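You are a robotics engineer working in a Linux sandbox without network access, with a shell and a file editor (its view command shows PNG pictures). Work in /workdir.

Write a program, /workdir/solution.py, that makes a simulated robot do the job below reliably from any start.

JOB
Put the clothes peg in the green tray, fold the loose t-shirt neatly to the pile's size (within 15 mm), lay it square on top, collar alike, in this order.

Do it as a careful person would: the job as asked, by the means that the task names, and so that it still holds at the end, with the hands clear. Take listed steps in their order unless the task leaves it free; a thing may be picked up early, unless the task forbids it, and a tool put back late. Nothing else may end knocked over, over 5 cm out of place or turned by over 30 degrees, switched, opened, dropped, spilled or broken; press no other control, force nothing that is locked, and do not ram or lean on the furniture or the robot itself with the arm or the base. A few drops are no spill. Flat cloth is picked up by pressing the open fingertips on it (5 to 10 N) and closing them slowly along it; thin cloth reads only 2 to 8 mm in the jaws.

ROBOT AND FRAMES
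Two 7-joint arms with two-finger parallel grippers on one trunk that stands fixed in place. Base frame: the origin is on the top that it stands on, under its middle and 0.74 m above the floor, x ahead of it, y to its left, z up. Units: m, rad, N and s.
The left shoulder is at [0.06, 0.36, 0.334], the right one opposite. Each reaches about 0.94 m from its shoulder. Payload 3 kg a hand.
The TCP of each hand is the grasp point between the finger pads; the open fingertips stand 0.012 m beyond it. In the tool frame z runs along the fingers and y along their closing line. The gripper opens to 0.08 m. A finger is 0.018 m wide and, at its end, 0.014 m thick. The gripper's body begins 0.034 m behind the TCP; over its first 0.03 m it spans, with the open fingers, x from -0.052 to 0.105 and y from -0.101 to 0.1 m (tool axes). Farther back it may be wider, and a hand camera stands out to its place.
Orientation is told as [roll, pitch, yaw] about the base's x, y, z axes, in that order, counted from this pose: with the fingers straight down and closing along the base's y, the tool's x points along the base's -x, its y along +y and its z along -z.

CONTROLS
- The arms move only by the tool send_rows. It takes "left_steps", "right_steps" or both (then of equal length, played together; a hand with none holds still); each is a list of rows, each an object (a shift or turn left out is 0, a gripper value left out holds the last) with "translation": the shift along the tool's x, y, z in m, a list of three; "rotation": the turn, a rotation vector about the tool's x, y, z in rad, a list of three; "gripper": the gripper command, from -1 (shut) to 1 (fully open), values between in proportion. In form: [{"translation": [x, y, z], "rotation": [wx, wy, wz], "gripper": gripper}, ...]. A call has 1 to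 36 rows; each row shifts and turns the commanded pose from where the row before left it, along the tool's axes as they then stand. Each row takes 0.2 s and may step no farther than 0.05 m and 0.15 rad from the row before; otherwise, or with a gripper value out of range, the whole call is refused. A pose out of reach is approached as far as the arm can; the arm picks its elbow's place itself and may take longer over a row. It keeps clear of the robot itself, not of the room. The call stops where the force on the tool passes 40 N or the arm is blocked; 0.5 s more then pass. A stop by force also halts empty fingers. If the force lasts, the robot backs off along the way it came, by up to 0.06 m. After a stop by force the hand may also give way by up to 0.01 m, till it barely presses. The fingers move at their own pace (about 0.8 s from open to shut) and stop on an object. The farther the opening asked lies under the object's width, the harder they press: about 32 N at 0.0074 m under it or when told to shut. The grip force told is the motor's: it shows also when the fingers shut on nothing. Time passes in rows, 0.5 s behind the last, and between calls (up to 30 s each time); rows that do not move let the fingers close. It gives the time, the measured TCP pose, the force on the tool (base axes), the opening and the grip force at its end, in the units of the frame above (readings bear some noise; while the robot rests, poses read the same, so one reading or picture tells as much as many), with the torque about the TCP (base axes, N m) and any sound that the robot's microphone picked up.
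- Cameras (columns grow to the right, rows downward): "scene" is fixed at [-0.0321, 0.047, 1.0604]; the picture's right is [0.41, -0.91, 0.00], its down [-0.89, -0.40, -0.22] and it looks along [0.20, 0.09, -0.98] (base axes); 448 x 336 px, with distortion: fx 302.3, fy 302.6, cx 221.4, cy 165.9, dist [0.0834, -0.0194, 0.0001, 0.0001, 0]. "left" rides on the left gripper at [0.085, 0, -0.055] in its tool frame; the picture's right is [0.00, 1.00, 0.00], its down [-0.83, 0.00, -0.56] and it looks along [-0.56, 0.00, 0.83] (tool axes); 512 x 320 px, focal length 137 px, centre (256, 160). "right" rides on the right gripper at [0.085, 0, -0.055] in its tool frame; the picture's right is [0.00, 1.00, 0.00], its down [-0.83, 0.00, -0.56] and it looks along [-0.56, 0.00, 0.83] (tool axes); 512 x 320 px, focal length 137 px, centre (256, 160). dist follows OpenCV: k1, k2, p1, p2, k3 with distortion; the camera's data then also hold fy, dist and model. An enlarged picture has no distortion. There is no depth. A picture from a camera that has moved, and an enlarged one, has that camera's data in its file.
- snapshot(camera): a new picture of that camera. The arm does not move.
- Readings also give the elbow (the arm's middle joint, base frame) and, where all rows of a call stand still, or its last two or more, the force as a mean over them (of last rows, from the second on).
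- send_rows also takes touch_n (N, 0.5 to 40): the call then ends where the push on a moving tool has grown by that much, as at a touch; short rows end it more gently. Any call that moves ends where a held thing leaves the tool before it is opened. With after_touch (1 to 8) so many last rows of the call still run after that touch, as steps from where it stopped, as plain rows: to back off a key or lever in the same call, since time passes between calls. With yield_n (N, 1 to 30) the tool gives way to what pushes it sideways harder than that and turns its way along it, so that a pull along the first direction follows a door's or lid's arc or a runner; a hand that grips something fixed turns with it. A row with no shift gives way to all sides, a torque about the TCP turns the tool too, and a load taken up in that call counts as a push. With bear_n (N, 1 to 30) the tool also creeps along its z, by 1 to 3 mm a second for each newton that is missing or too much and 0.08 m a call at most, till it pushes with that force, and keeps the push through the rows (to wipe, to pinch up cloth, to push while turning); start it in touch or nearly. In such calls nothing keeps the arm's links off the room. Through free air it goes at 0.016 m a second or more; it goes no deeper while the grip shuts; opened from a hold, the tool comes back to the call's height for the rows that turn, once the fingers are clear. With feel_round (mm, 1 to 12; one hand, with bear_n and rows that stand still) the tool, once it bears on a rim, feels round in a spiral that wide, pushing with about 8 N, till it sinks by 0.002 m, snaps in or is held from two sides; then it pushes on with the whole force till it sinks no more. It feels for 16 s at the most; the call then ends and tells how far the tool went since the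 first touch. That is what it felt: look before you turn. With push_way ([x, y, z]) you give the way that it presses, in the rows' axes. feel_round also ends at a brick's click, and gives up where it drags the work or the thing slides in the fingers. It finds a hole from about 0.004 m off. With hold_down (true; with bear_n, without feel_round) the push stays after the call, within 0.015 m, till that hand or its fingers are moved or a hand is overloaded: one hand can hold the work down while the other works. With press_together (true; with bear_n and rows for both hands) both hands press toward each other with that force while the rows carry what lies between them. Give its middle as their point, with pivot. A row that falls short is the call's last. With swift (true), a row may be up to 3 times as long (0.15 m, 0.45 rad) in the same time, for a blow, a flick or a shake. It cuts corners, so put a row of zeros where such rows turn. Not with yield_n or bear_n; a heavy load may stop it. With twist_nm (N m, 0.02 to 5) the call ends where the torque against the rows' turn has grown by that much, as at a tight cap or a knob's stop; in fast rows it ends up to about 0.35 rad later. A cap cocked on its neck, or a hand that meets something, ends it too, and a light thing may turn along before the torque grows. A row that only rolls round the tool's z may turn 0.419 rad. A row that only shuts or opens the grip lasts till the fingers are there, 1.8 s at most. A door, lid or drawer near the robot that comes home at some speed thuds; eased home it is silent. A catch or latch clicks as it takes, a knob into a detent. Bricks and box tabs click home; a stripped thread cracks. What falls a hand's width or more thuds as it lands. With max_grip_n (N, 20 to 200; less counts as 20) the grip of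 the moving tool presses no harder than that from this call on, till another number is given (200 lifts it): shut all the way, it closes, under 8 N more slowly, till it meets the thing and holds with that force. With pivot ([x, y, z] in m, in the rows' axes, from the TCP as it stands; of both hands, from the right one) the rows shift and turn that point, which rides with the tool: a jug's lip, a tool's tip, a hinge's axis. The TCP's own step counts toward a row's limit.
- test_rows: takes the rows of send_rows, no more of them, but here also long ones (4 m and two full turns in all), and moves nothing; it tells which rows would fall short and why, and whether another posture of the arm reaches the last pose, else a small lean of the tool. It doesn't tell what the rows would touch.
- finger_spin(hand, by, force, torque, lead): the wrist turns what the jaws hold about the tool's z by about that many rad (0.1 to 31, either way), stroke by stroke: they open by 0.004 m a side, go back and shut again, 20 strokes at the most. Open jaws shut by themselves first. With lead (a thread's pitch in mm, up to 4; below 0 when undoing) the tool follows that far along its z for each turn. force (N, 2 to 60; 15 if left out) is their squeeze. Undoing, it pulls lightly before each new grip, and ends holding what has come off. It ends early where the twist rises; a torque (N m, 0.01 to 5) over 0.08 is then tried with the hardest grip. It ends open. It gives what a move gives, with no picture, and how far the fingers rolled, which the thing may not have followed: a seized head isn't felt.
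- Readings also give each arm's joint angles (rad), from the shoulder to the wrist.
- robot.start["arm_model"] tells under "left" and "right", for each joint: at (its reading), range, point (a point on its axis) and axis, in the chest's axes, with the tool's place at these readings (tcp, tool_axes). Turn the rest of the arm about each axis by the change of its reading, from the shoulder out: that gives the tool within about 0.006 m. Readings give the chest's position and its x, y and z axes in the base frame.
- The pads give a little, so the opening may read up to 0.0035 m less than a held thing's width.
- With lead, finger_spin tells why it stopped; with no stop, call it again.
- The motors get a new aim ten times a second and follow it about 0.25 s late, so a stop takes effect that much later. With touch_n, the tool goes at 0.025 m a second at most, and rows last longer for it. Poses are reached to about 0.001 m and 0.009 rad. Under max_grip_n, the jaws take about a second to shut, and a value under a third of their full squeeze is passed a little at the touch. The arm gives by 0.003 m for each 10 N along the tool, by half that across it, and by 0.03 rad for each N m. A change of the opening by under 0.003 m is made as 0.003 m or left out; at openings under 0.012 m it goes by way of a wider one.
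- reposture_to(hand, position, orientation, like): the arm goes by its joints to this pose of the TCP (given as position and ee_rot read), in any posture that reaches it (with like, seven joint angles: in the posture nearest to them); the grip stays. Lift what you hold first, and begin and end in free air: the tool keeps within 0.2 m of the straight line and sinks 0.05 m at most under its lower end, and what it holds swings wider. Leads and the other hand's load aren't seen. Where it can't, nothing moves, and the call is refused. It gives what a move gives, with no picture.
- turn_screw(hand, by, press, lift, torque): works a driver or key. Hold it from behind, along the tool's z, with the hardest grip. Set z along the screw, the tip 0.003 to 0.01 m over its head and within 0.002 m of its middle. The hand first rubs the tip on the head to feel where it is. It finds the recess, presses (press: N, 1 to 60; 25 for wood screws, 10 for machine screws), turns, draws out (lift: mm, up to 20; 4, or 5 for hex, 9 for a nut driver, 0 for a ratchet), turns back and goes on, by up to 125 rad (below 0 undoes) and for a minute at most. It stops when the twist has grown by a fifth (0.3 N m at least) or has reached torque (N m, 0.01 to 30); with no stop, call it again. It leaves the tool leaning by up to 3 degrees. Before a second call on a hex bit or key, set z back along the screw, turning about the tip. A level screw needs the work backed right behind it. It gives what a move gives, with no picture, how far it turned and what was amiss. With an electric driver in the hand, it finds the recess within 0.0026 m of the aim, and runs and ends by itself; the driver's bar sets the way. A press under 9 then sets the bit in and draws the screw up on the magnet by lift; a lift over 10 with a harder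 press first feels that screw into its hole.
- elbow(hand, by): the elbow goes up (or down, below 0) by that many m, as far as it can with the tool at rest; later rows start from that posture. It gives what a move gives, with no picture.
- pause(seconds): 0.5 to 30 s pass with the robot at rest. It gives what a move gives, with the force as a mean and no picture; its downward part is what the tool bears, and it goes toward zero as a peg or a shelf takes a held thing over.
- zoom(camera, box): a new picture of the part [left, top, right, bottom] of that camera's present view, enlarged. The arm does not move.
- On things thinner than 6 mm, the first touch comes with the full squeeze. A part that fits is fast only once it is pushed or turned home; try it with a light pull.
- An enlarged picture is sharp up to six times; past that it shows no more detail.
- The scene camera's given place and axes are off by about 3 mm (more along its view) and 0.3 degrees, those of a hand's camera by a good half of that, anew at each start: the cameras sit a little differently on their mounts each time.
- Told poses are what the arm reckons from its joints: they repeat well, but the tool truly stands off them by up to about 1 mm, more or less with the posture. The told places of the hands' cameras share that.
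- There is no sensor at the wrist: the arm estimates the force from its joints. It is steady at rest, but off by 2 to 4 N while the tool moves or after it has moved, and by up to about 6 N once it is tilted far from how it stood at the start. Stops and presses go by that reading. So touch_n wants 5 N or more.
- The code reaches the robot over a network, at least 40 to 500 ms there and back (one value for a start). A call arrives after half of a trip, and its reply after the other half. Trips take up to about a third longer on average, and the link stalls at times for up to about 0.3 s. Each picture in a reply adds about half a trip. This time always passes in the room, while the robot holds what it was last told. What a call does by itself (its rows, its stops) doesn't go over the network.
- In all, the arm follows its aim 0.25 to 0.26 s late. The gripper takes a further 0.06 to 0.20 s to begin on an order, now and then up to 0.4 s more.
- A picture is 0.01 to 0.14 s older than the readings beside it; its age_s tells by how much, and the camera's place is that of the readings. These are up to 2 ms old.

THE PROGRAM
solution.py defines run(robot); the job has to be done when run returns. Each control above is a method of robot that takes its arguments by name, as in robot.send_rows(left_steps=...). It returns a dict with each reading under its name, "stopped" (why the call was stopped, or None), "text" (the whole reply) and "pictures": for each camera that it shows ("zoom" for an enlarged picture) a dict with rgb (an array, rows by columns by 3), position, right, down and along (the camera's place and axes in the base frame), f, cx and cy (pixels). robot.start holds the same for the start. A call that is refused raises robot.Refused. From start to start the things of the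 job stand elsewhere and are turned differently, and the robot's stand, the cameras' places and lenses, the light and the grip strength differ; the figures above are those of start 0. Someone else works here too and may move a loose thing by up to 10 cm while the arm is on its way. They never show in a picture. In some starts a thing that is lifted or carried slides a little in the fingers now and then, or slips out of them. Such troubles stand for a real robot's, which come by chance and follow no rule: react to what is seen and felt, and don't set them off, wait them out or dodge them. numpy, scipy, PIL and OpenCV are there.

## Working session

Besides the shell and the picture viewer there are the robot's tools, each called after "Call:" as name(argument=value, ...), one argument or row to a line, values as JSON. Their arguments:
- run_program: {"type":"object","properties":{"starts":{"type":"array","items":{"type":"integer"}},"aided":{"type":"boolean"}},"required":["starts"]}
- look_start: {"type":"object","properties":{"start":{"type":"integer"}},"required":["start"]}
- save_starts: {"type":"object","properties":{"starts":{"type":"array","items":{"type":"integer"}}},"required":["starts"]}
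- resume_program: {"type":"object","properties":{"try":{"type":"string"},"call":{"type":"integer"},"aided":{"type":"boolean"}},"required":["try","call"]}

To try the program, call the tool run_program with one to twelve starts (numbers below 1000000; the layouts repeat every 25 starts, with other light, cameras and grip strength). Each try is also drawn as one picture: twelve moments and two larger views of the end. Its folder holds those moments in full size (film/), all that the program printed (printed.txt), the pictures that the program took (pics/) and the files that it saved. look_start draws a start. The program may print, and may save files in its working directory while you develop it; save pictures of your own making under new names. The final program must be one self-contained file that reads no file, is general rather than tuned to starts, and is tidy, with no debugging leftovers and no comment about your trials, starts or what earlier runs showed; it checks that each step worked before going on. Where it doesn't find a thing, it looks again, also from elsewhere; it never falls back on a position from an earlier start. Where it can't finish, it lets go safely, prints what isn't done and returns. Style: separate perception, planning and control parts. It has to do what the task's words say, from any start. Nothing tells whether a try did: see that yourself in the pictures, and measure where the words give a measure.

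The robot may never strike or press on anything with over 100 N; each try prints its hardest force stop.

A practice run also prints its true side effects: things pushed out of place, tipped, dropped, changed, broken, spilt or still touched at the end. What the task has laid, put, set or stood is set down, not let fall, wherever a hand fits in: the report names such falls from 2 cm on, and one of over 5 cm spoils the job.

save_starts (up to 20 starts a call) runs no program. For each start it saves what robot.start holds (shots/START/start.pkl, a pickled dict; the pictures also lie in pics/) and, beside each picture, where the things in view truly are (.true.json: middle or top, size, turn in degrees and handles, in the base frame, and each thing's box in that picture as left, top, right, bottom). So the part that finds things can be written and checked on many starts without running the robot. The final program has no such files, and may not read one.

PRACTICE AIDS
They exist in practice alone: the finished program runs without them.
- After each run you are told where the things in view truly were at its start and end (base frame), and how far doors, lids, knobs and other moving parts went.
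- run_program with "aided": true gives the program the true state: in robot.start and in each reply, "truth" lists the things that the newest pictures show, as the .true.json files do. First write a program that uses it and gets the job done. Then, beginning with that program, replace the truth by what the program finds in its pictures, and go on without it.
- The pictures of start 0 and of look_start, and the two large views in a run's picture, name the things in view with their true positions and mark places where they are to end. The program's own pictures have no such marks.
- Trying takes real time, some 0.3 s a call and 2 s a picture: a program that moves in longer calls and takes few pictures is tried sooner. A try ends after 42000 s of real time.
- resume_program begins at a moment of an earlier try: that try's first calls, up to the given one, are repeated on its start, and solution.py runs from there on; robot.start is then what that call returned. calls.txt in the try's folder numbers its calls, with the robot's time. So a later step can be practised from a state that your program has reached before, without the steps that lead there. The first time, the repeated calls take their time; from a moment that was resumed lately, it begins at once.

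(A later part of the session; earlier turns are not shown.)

Call:
run_program(
  starts=[25,27,28,29,5,31,32,33,34,35,37,48],
  aided=true,
)

```text
start 25: the program ran to its end; ended at 472 s after 231 calls; force stops 0; side effects: stall pile was pushed out of place; stall tee is still touched; picture: runs/049_start25/film.png
truly, at the start (base frame, m): clothes peg middle [0.101, -0.012, 0.007], turned -30.0 degrees; green tray top [0.377, 0.42, 0.004], turned 111.0 degrees; orange t-shirt middle [0.269, 0.153, 0.022], its own corners (two of the hem, then the upper outer ends) [[0.32, 0.132, 0.003], [0.262, 0.152, 0.002], [0.292, 0.219, 0.001], [0.214, 0.043, 0.002]], the middle of its top edge [0.212, 0.163, 0.002], 22% lying open; folded orange t-shirt middle [0.539, 0.228, 0.031], turned 42.0 degrees; folded orange t-shirt middle [0.54, 0.243, 0.01], turned 39.0 degrees; green tray middle [0.377, 0.42, 0.014], turned 21.0 degrees; price sign middle [0.291, 0.657, 0.067], turned 45.0 degrees
truly, at the end (base frame, m): clothes peg middle [0.376, 0.413, 0.011], turned 22.0 degrees; green tray top [0.377, 0.42, 0.004], turned 111.0 degrees; orange t-shirt middle [0.376, 0.12, 0.006], its own corners (two of the hem, then the upper outer ends) [[0.319, -0.122, 0.007], [0.117, 0.084, 0.001], [0.295, 0.331, 0.005], [0.588, 0.017, -0.018]], the middle of its top edge [0.522, 0.249, 0.004], 90% lying open; green tray middle [0.377, 0.42, 0.014], turned 21.0 degrees
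CRASH

start 27: the program ran to its end; ended at 386 s after 200 calls; force stops 1, the hardest at 56 N; side effects: none; picture: runs/049_start27/film.png
truly, at the start (base frame, m): clothes peg middle [0.127, 0.128, 0.007], turned 110.0 degrees; green tray top [0.515, 0.532, 0.004], turned 102.0 degrees; orange t-shirt middle [0.304, 0.225, 0.022], its own corners (two of the hem, then the upper outer ends) [[0.357, 0.241, 0.003], [0.3, 0.219, 0.002], [0.28, 0.29, 0.001], [0.333, 0.105, 0.001]], the middle of its top edge [0.254, 0.196, 0.002], 22% lying open; green tray middle [0.515, 0.532, 0.014], turned 12.0 degrees; price sign middle [0.362, 0.727, 0.067], turned 45.0 degrees; folded orange t-shirt middle [0.592, 0.246, 0.031], turned 46.0 degrees; folded orange t-shirt middle [0.589, 0.258, 0.01], turned 44.0 degrees
truly, at the end (base frame, m): clothes peg middle [0.512, 0.532, 0.011], turned -167.0 degrees; green tray top [0.515, 0.532, 0.004], turned 102.0 degrees; orange t-shirt middle [0.403, 0.709, 0.027], its own corners (two of the hem, then the upper outer ends) [[0.546, 0.878, 0.002], [0.386, 0.622, 0.001], [0.373, 0.619, 0.061], [0.455, 0.827, 0.005]], the middle of its top edge [0.355, 0.621, 0.001], 26% lying open; folded orange t-shirt middle [0.599, 0.24, 0.031], turned 50.0 degrees; folded orange t-shirt middle [0.589, 0.249, 0.01], turned 48.0 degrees
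Not done ['fold the t-shirt neatly and lay it on the pile'] the t-shirt could not be laid flat

start 28: the program ran to its end; ended at 529 s after 227 calls; force stops 0; side effects: stall tee is still touched; picture: runs/049_start28/film.png
truly, at the start (base frame, m): clothes peg middle [0.148, -0.014, 0.007], turned -112.0 degrees; green tray top [0.335, 0.396, 0.004], turned 141.0 degrees; orange t-shirt middle [0.225, 0.105, 0.022], its own corners (two of the hem, then the upper outer ends) [[0.276, 0.127, 0.003], [0.221, 0.099, 0.002], [0.193, 0.168, 0.001], [0.266, -0.011, 0.002]], the middle of its top edge [0.178, 0.071, 0.002], 22% lying open; folded orange t-shirt middle [0.569, 0.266, 0.031], turned 36.0 degrees; green tray middle [0.335, 0.396, 0.014], turned 51.0 degrees; folded orange t-shirt middle [0.573, 0.283, 0.01], turned 33.0 degrees; price sign middle [0.291, 0.657, 0.067], turned 45.0 degrees
truly, at the end (base frame, m): clothes peg middle [0.336, 0.402, 0.011], turned -127.0 degrees; green tray top [0.339, 0.406, 0.004], turned 141.0 degrees; orange t-shirt middle [0.318, 0.242, 0.388], its own corners (two of the hem, then the upper outer ends) [[0.298, 0.17, 0.449], [0.281, 0.206, 0.269], [0.338, 0.219, 0.168], [0.247, 0.281, 0.382]], the middle of its top edge [0.39, 0.258, 0.302], 12% lying open; price sign middle [0.291, 0.657, 0.067], turned 45.0 degrees; green tray middle [0.339, 0.406, 0.014], turned 51.0 degrees
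CRASH

start 29: the program ran to its end; ended at 588 s after 235 calls; force stops 0; side effects: stall tee is still touched; picture: runs/049_start29/film.png
truly, at the start (base frame, m): clothes peg middle [0.284, -0.054, 0.007], turned -136.0 degrees; green tray top [0.638, -0.353, 0.004], turned 19.0 degrees; orange t-shirt middle [0.289, -0.348, 0.022], its own corners (two of the hem, then the upper outer ends) [[0.312, -0.398, 0.003], [0.283, -0.344, 0.002], [0.351, -0.315, 0.001], [0.173, -0.391, 0.002]], the middle of its top edge [0.254, -0.302, 0.002], 22% lying open; folded orange t-shirt middle [0.495, -0.619, 0.031], turned -49.0 degrees; folded orange t-shirt middle [0.51, -0.621, 0.01], turned -51.0 degrees; green tray middle [0.638, -0.353, 0.014], turned -71.0 degrees; price sign middle [0.833, -0.326, 0.067], turned -45.0 degrees
truly, at the end (base frame, m): clothes peg middle [0.644, -0.354, 0.011], turned 78.0 degrees; green tray top [0.638, -0.353, 0.004], turned 19.0 degrees; orange t-shirt middle [0.431, -0.027, 0.007], its own corners (two of the hem, then the upper outer ends) [[0.673, -0.126, 0.002], [0.434, -0.113, 0.011], [0.352, 0.183, 0.011], [0.398, -0.25, 0.001]], the middle of its top edge [0.267, -0.019, 0.002], 67% lying open; green tray middle [0.638, -0.353, 0.014], turned -71.0 degrees; folded orange t-shirt middle [0.495, -0.619, 0.031], turned -49.0 degrees; folded orange t-shirt middle [0.51, -0.621, 0.01], turned -51.0 degrees; price sign middle [0.833, -0.326, 0.067], turned -45.0 degrees
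CRASH

start 5: the program ran to its end; ended at 690 s after 370 calls; force stops 0; side effects: none; picture: runs/049_start5/film.png
truly, at the start (base frame, m): clothes peg middle [0.226, -0.018, 0.007], turned -17.0 degrees; green tray top [0.161, 0.589, 0.004], turned -179.0 degrees; orange t-shirt middle [0.403, 0.226, 0.022], its own corners (two of the hem, then the upper outer ends) [[0.438, 0.27, 0.003], [0.402, 0.219, 0.002], [0.346, 0.267, 0.001], [0.494, 0.143, 0.002]], the middle of its top edge [0.378, 0.174, 0.002], 22% lying open; folded orange t-shirt middle [0.473, 0.506, 0.031], turned 91.0 degrees; folded orange t-shirt middle [0.462, 0.514, 0.01], turned 88.0 degrees; green tray middle [0.161, 0.589, 0.014], turned 91.0 degrees
truly, at the end (base frame, m): clothes peg middle [0.382, -0.069, 0.007], turned 0.0 degrees; green tray top [0.161, 0.589, 0.004], turned -179.0 degrees; orange t-shirt middle [0.403, 0.226, 0.022], its own corners (two of the hem, then the upper outer ends) [[0.438, 0.27, 0.003], [0.402, 0.219, 0.002], [0.346, 0.267, 0.001], [0.494, 0.143, 0.002]], the middle of its top edge [0.378, 0.174, 0.002], 22% lying open; green tray middle [0.161, 0.589, 0.014], turned 91.0 degrees; price sign middle [-0.008, 0.62, 0.067], turned 90.0 degrees; folded orange t-shirt middle [0.473, 0.506, 0.031], turned 91.0 degrees; folded orange t-shirt middle [0.462, 0.514, 0.01], turned 88.0 degrees
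Not done ['put the peg in the tray', 'fold the t-shirt neatly and lay it on the pile'] the peg was not found or could not be moved

start 31: the program ran to its end; ended at 431 s after 212 calls; force stops 0; side effects: none; picture: runs/049_start31/film.png
truly, at the start (base frame, m): clothes peg middle [0.134, -0.011, 0.007], turned -15.0 degrees; green tray top [0.353, 0.462, 0.004], turned 121.0 degrees; orange t-shirt middle [0.265, 0.078, 0.022], its own corners (two of the hem, then the upper outer ends) [[0.32, 0.083, 0.003], [0.259, 0.074, 0.002], [0.255, 0.147, 0.001], [0.268, -0.045, 0.002]], the middle of its top edge [0.21, 0.06, 0.002], 22% lying open; green tray middle [0.353, 0.462, 0.014], turned 31.0 degrees; folded orange t-shirt middle [0.467, 0.229, 0.031], turned 48.0 degrees; price sign middle [0.291, 0.657, 0.067], turned 45.0 degrees; folded orange t-shirt middle [0.462, 0.242, 0.01], turned 46.0 degrees
truly, at the end (base frame, m): clothes peg middle [0.346, 0.462, 0.011], turned -2.0 degrees; green tray top [0.353, 0.462, 0.004], turned 121.0 degrees; orange t-shirt middle [0.491, 0.206, 0.058], its own corners (two of the hem, then the upper outer ends) [[0.374, 0.186, 0.054], [0.487, 0.285, 0.054], [0.477, 0.246, 0.048], [0.408, 0.168, 0.057]], the middle of its top edge [0.398, 0.286, 0.043], 29% lying open; green tray middle [0.353, 0.462, 0.014], turned 31.0 degrees

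start 32: the program ran to its end; ended at 568 s after 237 calls; force stops 0; side effects: stall tee is still touched; picture: runs/049_start32/film.png
truly, at the start (base frame, m): clothes peg middle [0.126, 0.016, 0.007], turned 80.0 degrees; green tray top [0.338, 0.506, 0.004], turned 132.0 degrees; orange t-shirt middle [0.339, 0.224, 0.022], its own corners (two of the hem, then the upper outer ends) [[0.395, 0.221, 0.003], [0.333, 0.221, 0.002], [0.34, 0.294, 0.001], [0.323, 0.102, 0.002]], the middle of its top edge [0.282, 0.215, 0.002], 22% lying open; folded orange t-shirt middle [0.67, 0.357, 0.031], turned 39.0 degrees; green tray middle [0.338, 0.506, 0.014], turned 42.0 degrees; folded orange t-shirt middle [0.674, 0.374, 0.01], turned 37.0 degrees; price sign middle [0.362, 0.727, 0.067], turned 45.0 degrees
truly, at the end (base frame, m): clothes peg middle [0.332, 0.51, 0.011], turned 67.0 degrees; green tray top [0.338, 0.506, 0.004], turned 132.0 degrees; orange t-shirt middle [0.458, 0.036, 0.047], its own corners (two of the hem, then the upper outer ends) [[0.488, -0.106, 0.012], [0.504, -0.09, 0.181], [0.396, 0.011, 0.007], [0.477, 0.204, 0.001]], the middle of its top edge [0.424, 0.09, 0.005], 27% lying open; price sign middle [0.362, 0.727, 0.067], turned 45.0 degrees; green tray middle [0.338, 0.506, 0.014], turned 42.0 degrees; folded orange t-shirt middle [0.67, 0.357, 0.031], turned 39.0 degrees; folded orange t-shirt middle [0.674, 0.374, 0.01], turned 37.0 degrees
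CRASH

start 33: the program ran to its end; ended at 490 s after 227 calls; force stops 0; side effects: stall tee is still touched; picture: runs/049_start33/film.png
truly, at the start (base frame, m): clothes peg middle [0.093, 0.199, 0.007], turned -95.0 degrees; green tray top [0.373, 0.457, 0.004], turned 166.0 degrees; orange t-shirt middle [0.373, 0.206, 0.022], its own corners (two of the hem, then the upper outer ends) [[0.427, 0.22, 0.003], [0.368, 0.201, 0.002], [0.352, 0.273, 0.001], [0.394, 0.085, 0.001]], the middle of its top edge [0.321, 0.18, 0.002], 22% lying open; green tray middle [0.373, 0.457, 0.014], turned 76.0 degrees; price sign middle [0.362, 0.727, 0.067], turned 45.0 degrees; folded orange t-shirt middle [0.656, 0.36, 0.031], turned 60.0 degrees; folded orange t-shirt middle [0.646, 0.369, 0.01], turned 58.0 degrees
truly, at the end (base frame, m): clothes peg middle [0.375, 0.464, 0.011], turned -73.0 degrees; green tray top [0.373, 0.458, 0.004], turned 166.0 degrees; orange t-shirt middle [0.366, 0.145, 0.006], its own corners (two of the hem, then the upper outer ends) [[0.349, -0.117, 0.008], [0.193, 0.009, 0.028], [0.402, 0.276, 0.01], [0.595, 0.12, 0.006]], the middle of its top edge [0.469, 0.318, 0.003], 78% lying open; green tray middle [0.373, 0.458, 0.014], turned 76.0 degrees; folded orange t-shirt middle [0.656, 0.36, 0.031], turned 60.0 degrees; folded orange t-shirt middle [0.646, 0.369, 0.01], turned 58.0 degrees
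CRASH

start 34: the program ran to its end; ended at 300 s after 160 calls; force stops 0; side effects: none; picture: runs/049_start34/film.png
truly, at the start (base frame, m): clothes peg middle [0.12, -0.003, 0.007], turned -87.0 degrees; green tray top [0.407, 0.563, 0.004], turned 157.0 degrees; orange t-shirt middle [0.361, 0.198, 0.022], its own corners (two of the hem, then the upper outer ends) [[0.414, 0.215, 0.003], [0.356, 0.192, 0.002], [0.335, 0.263, 0.001], [0.391, 0.078, 0.001]], the middle of its top edge [0.311, 0.168, 0.002], 22% lying open; green tray middle [0.407, 0.563, 0.014], turned 67.0 degrees; price sign middle [0.362, 0.727, 0.067], turned 45.0 degrees; folded orange t-shirt middle [0.6, 0.351, 0.031], turned 57.0 degrees; folded orange t-shirt middle [0.59, 0.36, 0.01], turned 54.0 degrees
truly, at the end (base frame, m): clothes peg middle [0.283, -0.031, 0.007], turned 0.0 degrees; green tray top [0.407, 0.563, 0.004], turned 157.0 degrees; orange t-shirt middle [0.361, 0.198, 0.022], its own corners (two of the hem, then the upper outer ends) [[0.414, 0.215, 0.003], [0.356, 0.192, 0.002], [0.335, 0.263, 0.001], [0.391, 0.078, 0.001]], the middle of its top edge [0.311, 0.168, 0.002], 22% lying open; price sign middle [0.362, 0.727, 0.067], turned 45.0 degrees; green tray middle [0.407, 0.563, 0.014], turned 67.0 degrees; scroll middle [-0.409, -0.672, 0.016], turned 115.0 degrees
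Not done ['put the peg in the tray', 'fold the t-shirt neatly and lay it on the pile'] the arms found no free way

start 35: the program ran to its end; ended at 456 s after 205 calls; force stops 0; side effects: stall tee is still touched; picture: runs/049_start35/film.png
truly, at the start (base frame, m): clothes peg middle [0.134, 0.109, 0.007], turned -106.0 degrees; green tray top [0.366, 0.447, 0.004], turned 153.0 degrees; orange t-shirt middle [0.401, 0.164, 0.022], its own corners (two of the hem, then the upper outer ends) [[0.454, 0.179, 0.003], [0.396, 0.159, 0.002], [0.378, 0.23, 0.001], [0.426, 0.043, 0.002]], the middle of its top edge [0.35, 0.136, 0.002], 22% lying open; green tray middle [0.366, 0.447, 0.014], turned 63.0 degrees; price sign middle [0.362, 0.727, 0.067], turned 45.0 degrees; folded orange t-shirt middle [0.655, 0.346, 0.031], turned 35.0 degrees; folded orange t-shirt middle [0.659, 0.362, 0.01], turned 32.0 degrees
truly, at the end (base frame, m): clothes peg middle [0.367, 0.445, 0.011], turned 62.0 degrees; green tray top [0.366, 0.447, 0.004], turned 153.0 degrees; orange t-shirt middle [0.234, 0.13, 0.045], its own corners (two of the hem, then the upper outer ends) [[0.306, 0.221, 0.003], [0.361, 0.286, 0.006], [0.332, 0.193, 0.035], [0.13, 0.028, 0.07]], the middle of its top edge [0.189, 0.119, 0.138], 31% lying open; green tray middle [0.366, 0.447, 0.014], turned 63.0 degrees; folded orange t-shirt middle [0.655, 0.346, 0.031], turned 35.0 degrees; folded orange t-shirt middle [0.659, 0.362, 0.01], turned 32.0 degrees; price sign middle [0.362, 0.727, 0.067], turned 45.0 degrees
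CRASH

start 37: the program ran to its end; ended at 563 s after 230 calls; force stops 0; side effects: stall pile was pushed out of place; stall tee is still touched; picture: runs/049_start37/film.png
truly, at the start (base frame, m): clothes peg middle [0.126, 0.004, 0.007], turned -87.0 degrees; green tray top [0.411, 0.49, 0.004], turned 169.0 degrees; orange t-shirt middle [0.236, 0.111, 0.022], its own corners (two of the hem, then the upper outer ends) [[0.292, 0.105, 0.003], [0.23, 0.108, 0.002], [0.24, 0.181, 0.001], [0.215, -0.01, 0.002]], the middle of its top edge [0.179, 0.104, 0.002], 22% lying open; folded orange t-shirt middle [0.54, 0.268, 0.031], turned 59.0 degrees; green tray middle [0.411, 0.49, 0.014], turned 79.0 degrees; price sign middle [0.291, 0.657, 0.067], turned 45.0 degrees; folded orange t-shirt middle [0.53, 0.276, 0.01], turned 56.0 degrees
truly, at the end (base frame, m): clothes peg middle [0.413, 0.492, 0.011], turned 103.0 degrees; green tray top [0.411, 0.49, 0.004], turned 169.0 degrees; orange t-shirt middle [0.365, 0.15, 0.007], its own corners (two of the hem, then the upper outer ends) [[0.292, -0.11, 0.004], [0.179, 0.048, 0.024], [0.429, 0.29, 0.034], [0.528, 0.087, 0.001]], the middle of its top edge [0.493, 0.303, 0.002], 72% lying open; green tray middle [0.411, 0.49, 0.014], turned 79.0 degrees; folded orange t-shirt middle [0.664, 0.384, 0.01], turned 55.0 degrees; folded orange t-shirt middle [0.677, 0.377, 0.031], turned 58.0 degrees; price sign middle [0.291, 0.657, 0.067], turned 45.0 degrees
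CRASH

start 48: the program ran to its end; ended at 494 s after 217 calls; force stops 0; side effects: stall tee is still touched; picture: runs/049_start48/film.png
truly, at the start (base frame, m): clothes peg middle [0.176, 0.011, 0.007], turned 108.0 degrees; green tray top [0.518, -0.311, 0.004], turned 36.0 degrees; orange t-shirt middle [0.264, -0.181, 0.022], its own corners (two of the hem, then the upper outer ends) [[0.287, -0.232, 0.003], [0.258, -0.177, 0.002], [0.326, -0.149, 0.001], [0.149, -0.225, 0.002]], the middle of its top edge [0.229, -0.135, 0.002], 22% lying open; folded orange t-shirt middle [0.318, -0.427, 0.031], turned -46.0 degrees; folded orange t-shirt middle [0.332, -0.427, 0.01], turned -49.0 degrees; green tray middle [0.518, -0.311, 0.014], turned -54.0 degrees; price sign middle [0.727, -0.22, 0.067], turned -45.0 degrees
truly, at the end (base frame, m): clothes peg middle [0.516, -0.312, 0.011], turned 103.0 degrees; green tray top [0.518, -0.311, 0.004], turned 36.0 degrees; orange t-shirt middle [0.324, -0.023, 0.005], its own corners (two of the hem, then the upper outer ends) [[0.118, 0.139, 0.024], [0.425, 0.209, 0.004], [0.498, -0.066, 0.001], [0.173, -0.204, 0.007]], the middle of its top edge [0.385, -0.212, 0.002], 90% lying open
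CRASH
```

```bash
cd /workdir; ls; ls runs | tail -20; wc -l src/*.py dev/*.py; cat dev/lg.sh; df -h /workdir | tail -1
```

```text
dev
old
pics
runs
shots
solution.py
src
start0
045_start13
046_start13
047_start24
047_start49
047_start74
048_start23
048_start24
048_start49
049_start25
049_start27
049_start28
049_start29
049_start31
049_start32
049_start33
049_start34
049_start35
049_start37
049_start48
049_start5
    96 src/10_geom.py
   228 src/20_see.py
   175 src/30_cloth.py
   341 src/40_arm.py
   551 src/50_plan.py
   257 src/60_control.py
   351 src/70_job.py
    19 dev/balls.py
    81 dev/base.py
    11 dev/calls.py
     8 dev/ed.py
    12 dev/ev.py
    24 dev/ev2.py
    16 dev/exp.py
    10 dev/expB.py
    52 dev/explib.py
    98 dev/fake.py
     3 dev/fk.py
     3 dev/fk55.py
    16 dev/fs.py
   146 dev/hooks.py
    19 dev/kin.py
    43 dev/lib.py
    27 dev/logbot.py
     9 dev/m1.py
    68 dev/mini.py
    16 dev/mont.py
    16 dev/post.py
    27 dev/reachmap.py
    21 dev/room_truth.py
    43 dev/search.py
    10 dev/sheet.py
     8 dev/sheet2.py
     9 dev/sheet3.py
    13 dev/st.py
    10 dev/t.py
    19 dev/t1.py
     8 dev/t2.py
    14 dev/t3.py
    21 dev/t4.py
    25 dev/t5.py
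    13 dev/t6.py
    12 dev/tr.py
    19 dev/truthroom.py
    12 dev/tv.py
    23 dev/util.py
     9 dev/x1.py
     8 dev/xm.py
     5 dev/zs.py
  3025 total
# compact log: sh lg.sh dir [from-line-pattern]
grep -v 'peg_in\|slide_pile\|set_down\|carry_peg\|peg_is_in_tray True' $1/log.txt | awk '{k=$0; sub(/^\[[0-9]+ [0-9]+m\] /,"",k); if(k==p){c++} else {if(c)print "   x"c+1; c=0; print} p=k}' | sed 's/it found no way there; nothing moved//; s/the commanded pose.*//; s/,whole True//; s/ hem None//; s/cloth Cloth/C/; s/> hang_and_spread.*/> HANG/; s/> lay_by_hem.*/> HEM/; s/> spread_by.*/> SPREAD/; s/< hang_and_spread.*//; s/left/L/g; s/right/R/g; s/  */ /g; s/0\././g' | tr -d "'" | grep -v '^\[[0-9]* [0-9]*m\] *$' | cut -c1-${W:-140}
/dev/vda        252G  1.9G   80G   3% /
```

```bash
cd /workdir; cat src/70_job.py
```

```text
# ================================================================ the job

LOAD_HEIGHT = 0.03


class Job:
    def __init__(self, robot):
        chest = np.array(robot.start["chest position"])
        self.planner = ArmPlanner({hand: Arm(hand, robot.start["arm_model"][hand], chest) for hand in HANDS}, None)
        self.robot, self.hands = robot, Hands(robot, self.planner)
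        self.undone = ["put the peg in the tray", "fold the t-shirt neatly and lay it on the pile"]
        self.shirt_spot = self.work_spot = self.workplace = None
        self.load, self.hangs = 0.0, 0

    @property
    def room(self):
        return self.planner.room

    def do(self):
        self.survey()
        self.put_peg_in_tray()
        del self.undone[0]
        for tolerance in (0.012, 0.013, 0.015, 0.025):
            if self.load:
                self.attempt(self.take_off_pile)
            self.make_room()
            if self.attempt(self.fold_and_stack, self.lay_flat(), tolerance):
                del self.undone[0]
                return
        raise Trouble("the t-shirt did not come out neat")

    def attempt(self, step, *arguments):
        """Runs a step. If it goes wrong, sets down what is held and returns None."""
        try:
            return step(*arguments)
        except Trouble:
            self.hands.set_down(self.work_spot)
            return None

    # ---------------------------------------------------------------- finding things

    def look_round(self):
        """Pictures to all sides, taken by rolling the wrists where they are."""
        pictures = []
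        for hand, roll in itertools.product(HANDS, (1.3, -0.8, -2.85)):
            if self.hands.reposture(hand, np.r_[self.hands.joints()[hand][:6], roll]):
                pictures.append(self.hands.call("snapshot", camera=hand)["pictures"][hand])
        return pictures

    def search_spots(self):
        """Places from which the table in reach can be searched."""
        spots = area_points(Box(self.room.table.centre, self.room.table.angle, self.room.table.size - 0.4), 0.3)
        spots = spots[np.max([self.room.ease(hand, spots) for hand in HANDS], 0) > -0.05]
        return list(spots[np.argsort(dist(spots, (0.35, 0.0)))])

    def survey(self):
        pictures = list(self.robot.start["pictures"].values()) + self.look_round()
        further = None
        while True:
            survey = Survey(pictures)
            table = survey.table()
            tray_spot, spots = survey.tray_spot(table), survey.cloth_spots(table)
            rough = Box(np.mean(spots or [WORK_AREA.centre], 0), 0.0, (0.2, 0.2), PILE_HEIGHT)
            self.planner.room = Room(table, rough, rough, [])
            if tray_spot is not None and len(spots) == 2 and self.identify(table, tray_spot, spots, pictures):
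                return
            further = self.search_spots() if further is None else further
            if not further:
                raise Trouble("the tray, the pile and the loose t-shirt were not all found")
            pictures.append(self.hands.look(further.pop(0), 0.4))

    def identify(self, table, tray_spot, spots, pictures):
        """Looks closely at the tray and at the two patches of cloth, of which the squarer one is the pile."""
        pictures += [self.hands.look(spot, 0.26) for spot in (*spots, tray_spot)]
        tray = find_tray(pictures[-1], tray_spot)
        boxes = [find_pile(picture, spot) for picture, spot in zip(pictures[-3:], spots)]
        which = int(boxes[1][1] > boxes[0][1])
        pile, fill = boxes[which]
        if tray is None or fill < 0.83:
            return False
        self.shirt_spot = spots[1 - which]
        known = [(tray.centre, 0.09), (pile.centre, 0.17), (self.shirt_spot, 0.17)]
        self.planner.room = Room(table, pile, tray, Survey(pictures).other_things(table, known))
        self.work_spot = spread_places(self.room, 1, False).best()[0][0].world([0.16, 0])
        return True

    def see_shirt(self, radius=0.31, z=0.004):
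        """The loose shirt, whole if that can be."""
        cloth, spots = None, [self.shirt_spot, *self.search_spots()]
        for tries in range(len(spots)):
            spot = cloth.centre if cloth else spots[tries]
            cloth = find_cloth(self.hands.look(spot, radius + 0.04 * tries), spot, self.room, z)
            if cloth and (cloth.whole or tries >= 2):
                self.shirt_spot = cloth.centre
                return cloth
        raise Trouble("the loose t-shirt was not found")

    def see_pile(self, spot):
        """Finds the pile again, whose size and whose collar's end are known."""
        old = self.room.pile
        for radius in (0.22, 0.3, 0.36):
            box, fill = find_pile(self.hands.look(spot, radius), spot, PILE_HEIGHT + self.load)
            if fill > 0.75:
                self.room.pile = Box(box.centre, old.angle + wrap(box.angle - old.angle, math.pi / 2), old.size, old.height)
                return box
        raise Trouble("the pile was not found again")

    # ---------------------------------------------------------------- the peg

    def peg_in(self, picture, spot, size):
        free = lambda points: (np.minimum(self.room.fixed_gap(points), self.room.pile.gap(points)) > 0.005) & (
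            self.room.table.gap(points) < -0.01)
        return find_peg(picture, around(spot, size), free)

    def peg_is_in_tray(self):
        picture = self.hands.look(self.room.tray.centre, 0.17)
        tray = self.room.tray = find_tray(picture, self.room.tray.centre) or self.room.tray
        peg = find_peg(picture, around(tray.centre, 0.25), lambda points: tray.gap(points) < -0.01, 0.004)
        return peg is not None and tray.gap(peg.corners()).max() < 0.004

    def put_peg_in_tray(self):
        for spot in 2 * [self.shirt_spot, self.work_spot, *self.search_spots()]:
            peg = self.peg_in(self.hands.look(spot, 0.36), spot, 0.75)
            if peg and self.attempt(self.move_peg, peg) and self.peg_is_in_tray():
                return
        if not self.peg_is_in_tray():
            raise Trouble("the peg was not found or could not be moved")

    def move_peg(self, peg):
        """Carries the peg to the tray or, if no hand reaches both, to where the other hand can take it over."""
        try:
            return self.carry_peg(peg, self.room.tray)
        except NoRoom:
            self.carry_peg(peg, handover_place(self.room, self.see_shirt()))
            return False

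    def carry_peg(self, peg, place):
        hands = self.hands
        for _ in range(4):
            move, route, idle = self.planner.choose(peg_moves(self.planner, peg, place), enough=0.004)
            (hand, path), aimed = next(iter(route.items())), peg
            hands.hover(route, idle)
            picture = hands.picture(hand, aimed.centre, 0.15)
            peg = self.peg_in(picture, aimed.centre, 0.14) or self.peg_in(picture, aimed.centre, 0.32)
            if peg is None:
                return False
            if dist(peg.centre, aimed.centre) < 0.012 and abs(wrap(peg.angle - aimed.angle, math.pi)) < 0.2:
                break
        path[:3, :2] += peg.centre - aimed.centre
        if not hands.descend({hand: path[1]}, 0.034, touch_n=12) or hands.shut([hand]) or hands.opening(hand) > 0.025:
            hands.set_opening([hand], 0.04)
            raise Trouble("the fingers got no hold of the peg")
        hands.carry({hand: path[2:4]}, move.step)
        if place is self.room.tray:
            self.room.tray = find_tray(hands.picture(hand, place.centre, 0.2), place.centre) or place
            path[3:, :2] += self.room.tray.centre - place.centre
            path[3:, 5] += np.clip(wrap(self.room.tray.angle - place.angle, math.pi), -0.5, 0.5)
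        hands.carry({hand: [raised(path[4], path[4, 2] + 0.04)]}, move.step)
        hands.play({hand: [path[4]]}, step=0.01, touch_n=6)
        hands.let_go(move, route)
        return True

    # ---------------------------------------------------------------- the pile

    def drag_pile(self, goal, cloth):
        """Slides the bare pile to a place, looking after each stroke; the fingertips creep on it, so they go farther."""
        for _ in range(7):
            pile = self.room.pile
            turn = wrap(goal.angle - pile.angle)
            stops = (dist(pile.centre, goal.centre) > 0.008 or abs(turn) > 0.07) and drag_stops(self.room, goal, cloth)
            if not stops:
                return
            shift = unit(stops[0] - pile.centre) * min(dist(stops[0], pile.centre), 0.2)
            self.hands.drag(drag_moves(pile, 1.12 * shift + 0.003 * unit(shift), 1.3 * turn))
            self.see_pile(pile.centre + shift)

    def make_room(self):
        cloth = self.see_shirt(0.26)
        outside = lambda points: 0.01 - cloth.depth(points)
        self.attempt(self.drag_pile, parking_place(self.room, outside), outside)
        self.workplace = Workplace(self.planner)

    def check_pile(self):
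        """Looks where the pile is. If somebody has moved it, it belongs there from now on."""
        old = self.room.pile
        self.see_pile(old.centre)
        if dist(self.room.pile.centre, old.centre) > 0.04 > dist(old.centre, self.room.pile_home.centre):
            self.room.pile_home = self.room.pile

    def return_pile(self):
        """Pushes the pile back to where it stood, looking after each push. Returns whether it is there."""
        for _ in range(5):
            pile = self.room.pile
            if is_home(self.room, pile):
                break
            goal = (homeward_stops(self.room, pile) or [self.room.pile_home.centre])[0]
            most = 1.5 * dist(pile.centre, goal)
            self.room.pile = Box(pile.centre, pile.angle, pile.size)
            try:
                _, route, idle = self.planner.choose(push_moves(pile, goal, np.clip(wrap(self.room.pile_home.angle - pile.angle), -most, most)))
            finally:
                self.room.pile = pile
            self.hands.push(route, idle)
            self.see_pile(goal)
        return is_home(self.room, self.room.pile)

    # ---------------------------------------------------------------- spreading the shirt

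    def hang_frames(self, near):
        order = sorted(HANDS, key=lambda hand: -dist(SHOULDER[hand], self.room.pile_home.centre))
        return {hand: hang_places(self.room, hand, near).best()[0][0] for hand in order}

    def hang(self, moves):
        """Lifts the shirt with one hand, shakes it out and lets its end trail on the table. Returns that hand."""
        move, route = self.hands.take(moves, enough=0.0)
        (holder, path), = self.hands.refit(move, route).items()
        self.hands.carry({holder: path[:2]}, move.step)
        self.hands.shake(holder)
        self.hands.carry({holder: path[2:-2]}, move.step)
        return holder

    def take_off_pile(self):
        pile = self.room.pile
        grip = pose(pile.world([0.06, 0.06]), pile.height + PINCH_HEIGHT, pile.angle)
        self.hang(hang_move(hand, grip, frame) for hand, frame in self.hang_frames(self.work_spot).items())
        self.load, self.shirt_spot = 0.0, self.work_spot
        self.hands.set_down(self.work_spot)

    def hang_and_spread(self, cloth):
        """Lets the shirt hang from a corner, takes its lowest point with the other hand and lays it out between them."""
        spread, side = self.workplace.spreading[0]
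        frames, tries, self.hangs = self.hang_frames(spread.centre), self.hangs, self.hangs + 1
        corners = sorted(cloth.corners(2.7), key=lambda corner: 0.02 * corner.angle - dist(corner.point, cloth.centre))
        corners = corners[tries // 2 % len(corners):] + corners
        turns = (0.0, math.pi / 2)[::1 if tries % 2 == 0 else -1]
        holder = self.hang(hang_move(hand, pinch_pose(corner, turn=turn), frames[hand]) for corner in corners
                           for hand in frames for turn in turns if self.room.ease(hand, corner.point) > -0.06)
        frame, taker = frames[holder], OTHER[holder]
        spot = frame.world([0.06, 0])
        tail = find_cloth(self.hands.look(spot, 0.19, holder), spot, self.room)
        if tail is None:
            raise Trouble("the t-shirt did not hang from the hand")
        held = self.hands.pose(holder)
        tip = tail_corner(tail, direction(frame.angle))
        moves = [Move({taker: [pinch_pose(tip, 0.014, turn=turn)]}, [PINCHING]) for turn in (0.0, math.pi / 2)]
        self.hands.take(moves, staying=self.hands.joints([holder]))
        span = dist(tip.point, held[:2]) + held[2] - 0.03
        move = spread_move({hand: self.hands.pose(hand) for hand in HANDS}, span, spread, side)
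        self.hands.lay(move)
        self.shirt_spot = move.landing_spot()
        return [path[-1, :2] for path in move.paths.values()]

    def spread_by(self, corners):
        """Takes two corners of the lying shirt and lays it out between them."""
        span = dist(corners[0].point, corners[1].point) + 0.02
        pairs = sorted(itertools.permutations(corners), key=lambda two: -self.room.pair_ease(two[0].point, two[1].point))
        grips = [{hand: pinch_pose(corner, 0.014, turn=turn) for hand, corner, turn in zip(HANDS, pairs[0], turns)}
                 for turns in itertools.product((0.0, math.pi / 2), repeat=2)]
        move = self.hands.handle(spread_move(two, span, *place) for two in grips for place in self.workplace.spreading)
        self.shirt_spot = move.landing_spot()
        return "spread"

    def lay_by_hem(self, hem, face_up):
        """Lays the shirt face down by its hem where it can be folded, or else where the hands can change corners."""
        inward, face = unit(left_of(hem[1] - hem[0])), -1 if face_up else 1
        try:
            done, (move, route) = "laid", self.hands.take(
                hem_move(*hem[::side * face], inward, frame, side) for frame, side in 2 * self.workplace.folding)
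        except NoRoom:
            holds = sorted((hem, hem[::-1]), key=lambda two: -self.room.pair_ease(*two))
            done, (move, route) = "turned", self.hands.take(
                hem_move(*hold, inward, *place) for hold in holds for place in self.workplace.swapping + self.workplace.folding)
        self.hands.lay(move, route)
        self.shirt_spot = move.landing_spot()
        return done

    def lay_flat(self):
        """Works the shirt till it lies flat and face down. Returns its shape."""
        done, held = [], None
        for _ in range(20):
            cloth = self.see_shirt()
            hem = cloth.hem()
            shape = hem and spread_shape(cloth, hem)
            if hem and done[-1:] == ["laid"] and not cloth.shows_print and lies_flat(shape, 0.012):
                return shape
            if hem and len(done) < 8 and done[-2:] != ["laid", "laid"]:
                done.append(self.attempt(self.lay_by_hem, hem, cloth.shows_print))
            elif hem and len(done) < 6:
                done.append(self.attempt(self.spread_by, outer_corners(cloth, shape)))
            elif held and not done:
                done.append(self.attempt(self.spread_by, sleeve_tips(cloth, held)))
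            else:
                done, held = [], self.attempt(self.hang_and_spread, cloth)
        raise Trouble("the t-shirt could not be laid flat")

    # ---------------------------------------------------------------- folding and stacking

    def fold(self, shape, moves, middle, radius, z):
        """Makes a fold and measures the shirt, now round that middle. A try that left it as it was is made again."""
        for _ in range(3):
            done = self.attempt(self.hands.handle, 2 * moves)
            self.shirt_spot = shape.at(*middle)
            cloth = self.see_shirt(radius, z)
            if done:
                return Shape(cloth.outline, shape.frame.centre, shape.frame.angle)
            if np.abs(cloth.depth(shape.outline)).max() > 0.02:
                break
        raise Trouble("a fold could not be made")

    def fold_sides(self, flat, width):
        """Folds both sides of the flat shirt in, a little more at the hem. Returns the strip."""
        lines = width / 2 - np.array([0.007, 0.0])
        shape = self.fold(flat, side_fold_moves(flat, 1, lines), (SHIRT_LENGTH / 2, -0.04), 0.28, 0.004)
        misses = np.array([shape.edge(1, *part).mean() for part in ((0.03, 0.12), (0.27, 0.36))]) - lines
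        if np.abs(misses).max() > 0.025:
            raise Trouble("the first side was not folded in straight")
        moves = side_fold_moves(shape, -1, 0.7 * misses - lines)
        return self.fold(shape, moves, (SHIRT_LENGTH / 2, 0), 0.26, 0.008).centred(0.03, 0.36)

    def fold_and_stack(self, flat, tolerance):
        length, width = np.minimum(self.room.pile.size, LARGEST_FOLD)
        strip = self.fold_sides(flat, width - 0.008)
        if strip_fault(strip, width) > tolerance:
            raise Trouble("the sides were not folded in neatly")
        package = self.fold(strip, cross_fold_moves(strip, length - 0.012), (0.32, 0), 0.2, 0.014).centred(0.25, 0.38)
        missing = length - package.frame.local(strip.at(*strip.neck()))[0]
        if package_fault(package, length - missing, width) > tolerance or abs(missing - 0.018) > 0.01 + tolerance:
            raise Trouble("the t-shirt was not folded across neatly")
        self.check_pile()
        self.drag_pile(stacking_place(self.planner, package), box_around(package.outline).gap)
        self.hands.handle(3 * [stack_move(package, self.room.pile, self.room.stacking_side(), np.clip(missing, 0.008, 0.028))])
        self.load = LOAD_HEIGHT
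        return stack_fault(self.hands.look(self.room.pile.centre, 0.22), self.room.pile) < tolerance + 0.003

    def finish(self):
        """Lets go of everything and puts the pile back where it was."""
        if self.work_spot is not None:
            self.hands.set_down(self.work_spot)
            if not any(self.attempt(self.return_pile) for _ in range(2)):
                print("Not done: put the pile back in its place.")


def run(robot):
    job = Job(robot)
    try:
        job.do()
    except (Trouble, robot.Refused) as trouble:
        print(f"Not done: {', '.join(job.undone)} ({trouble}).")
    job.finish()
```

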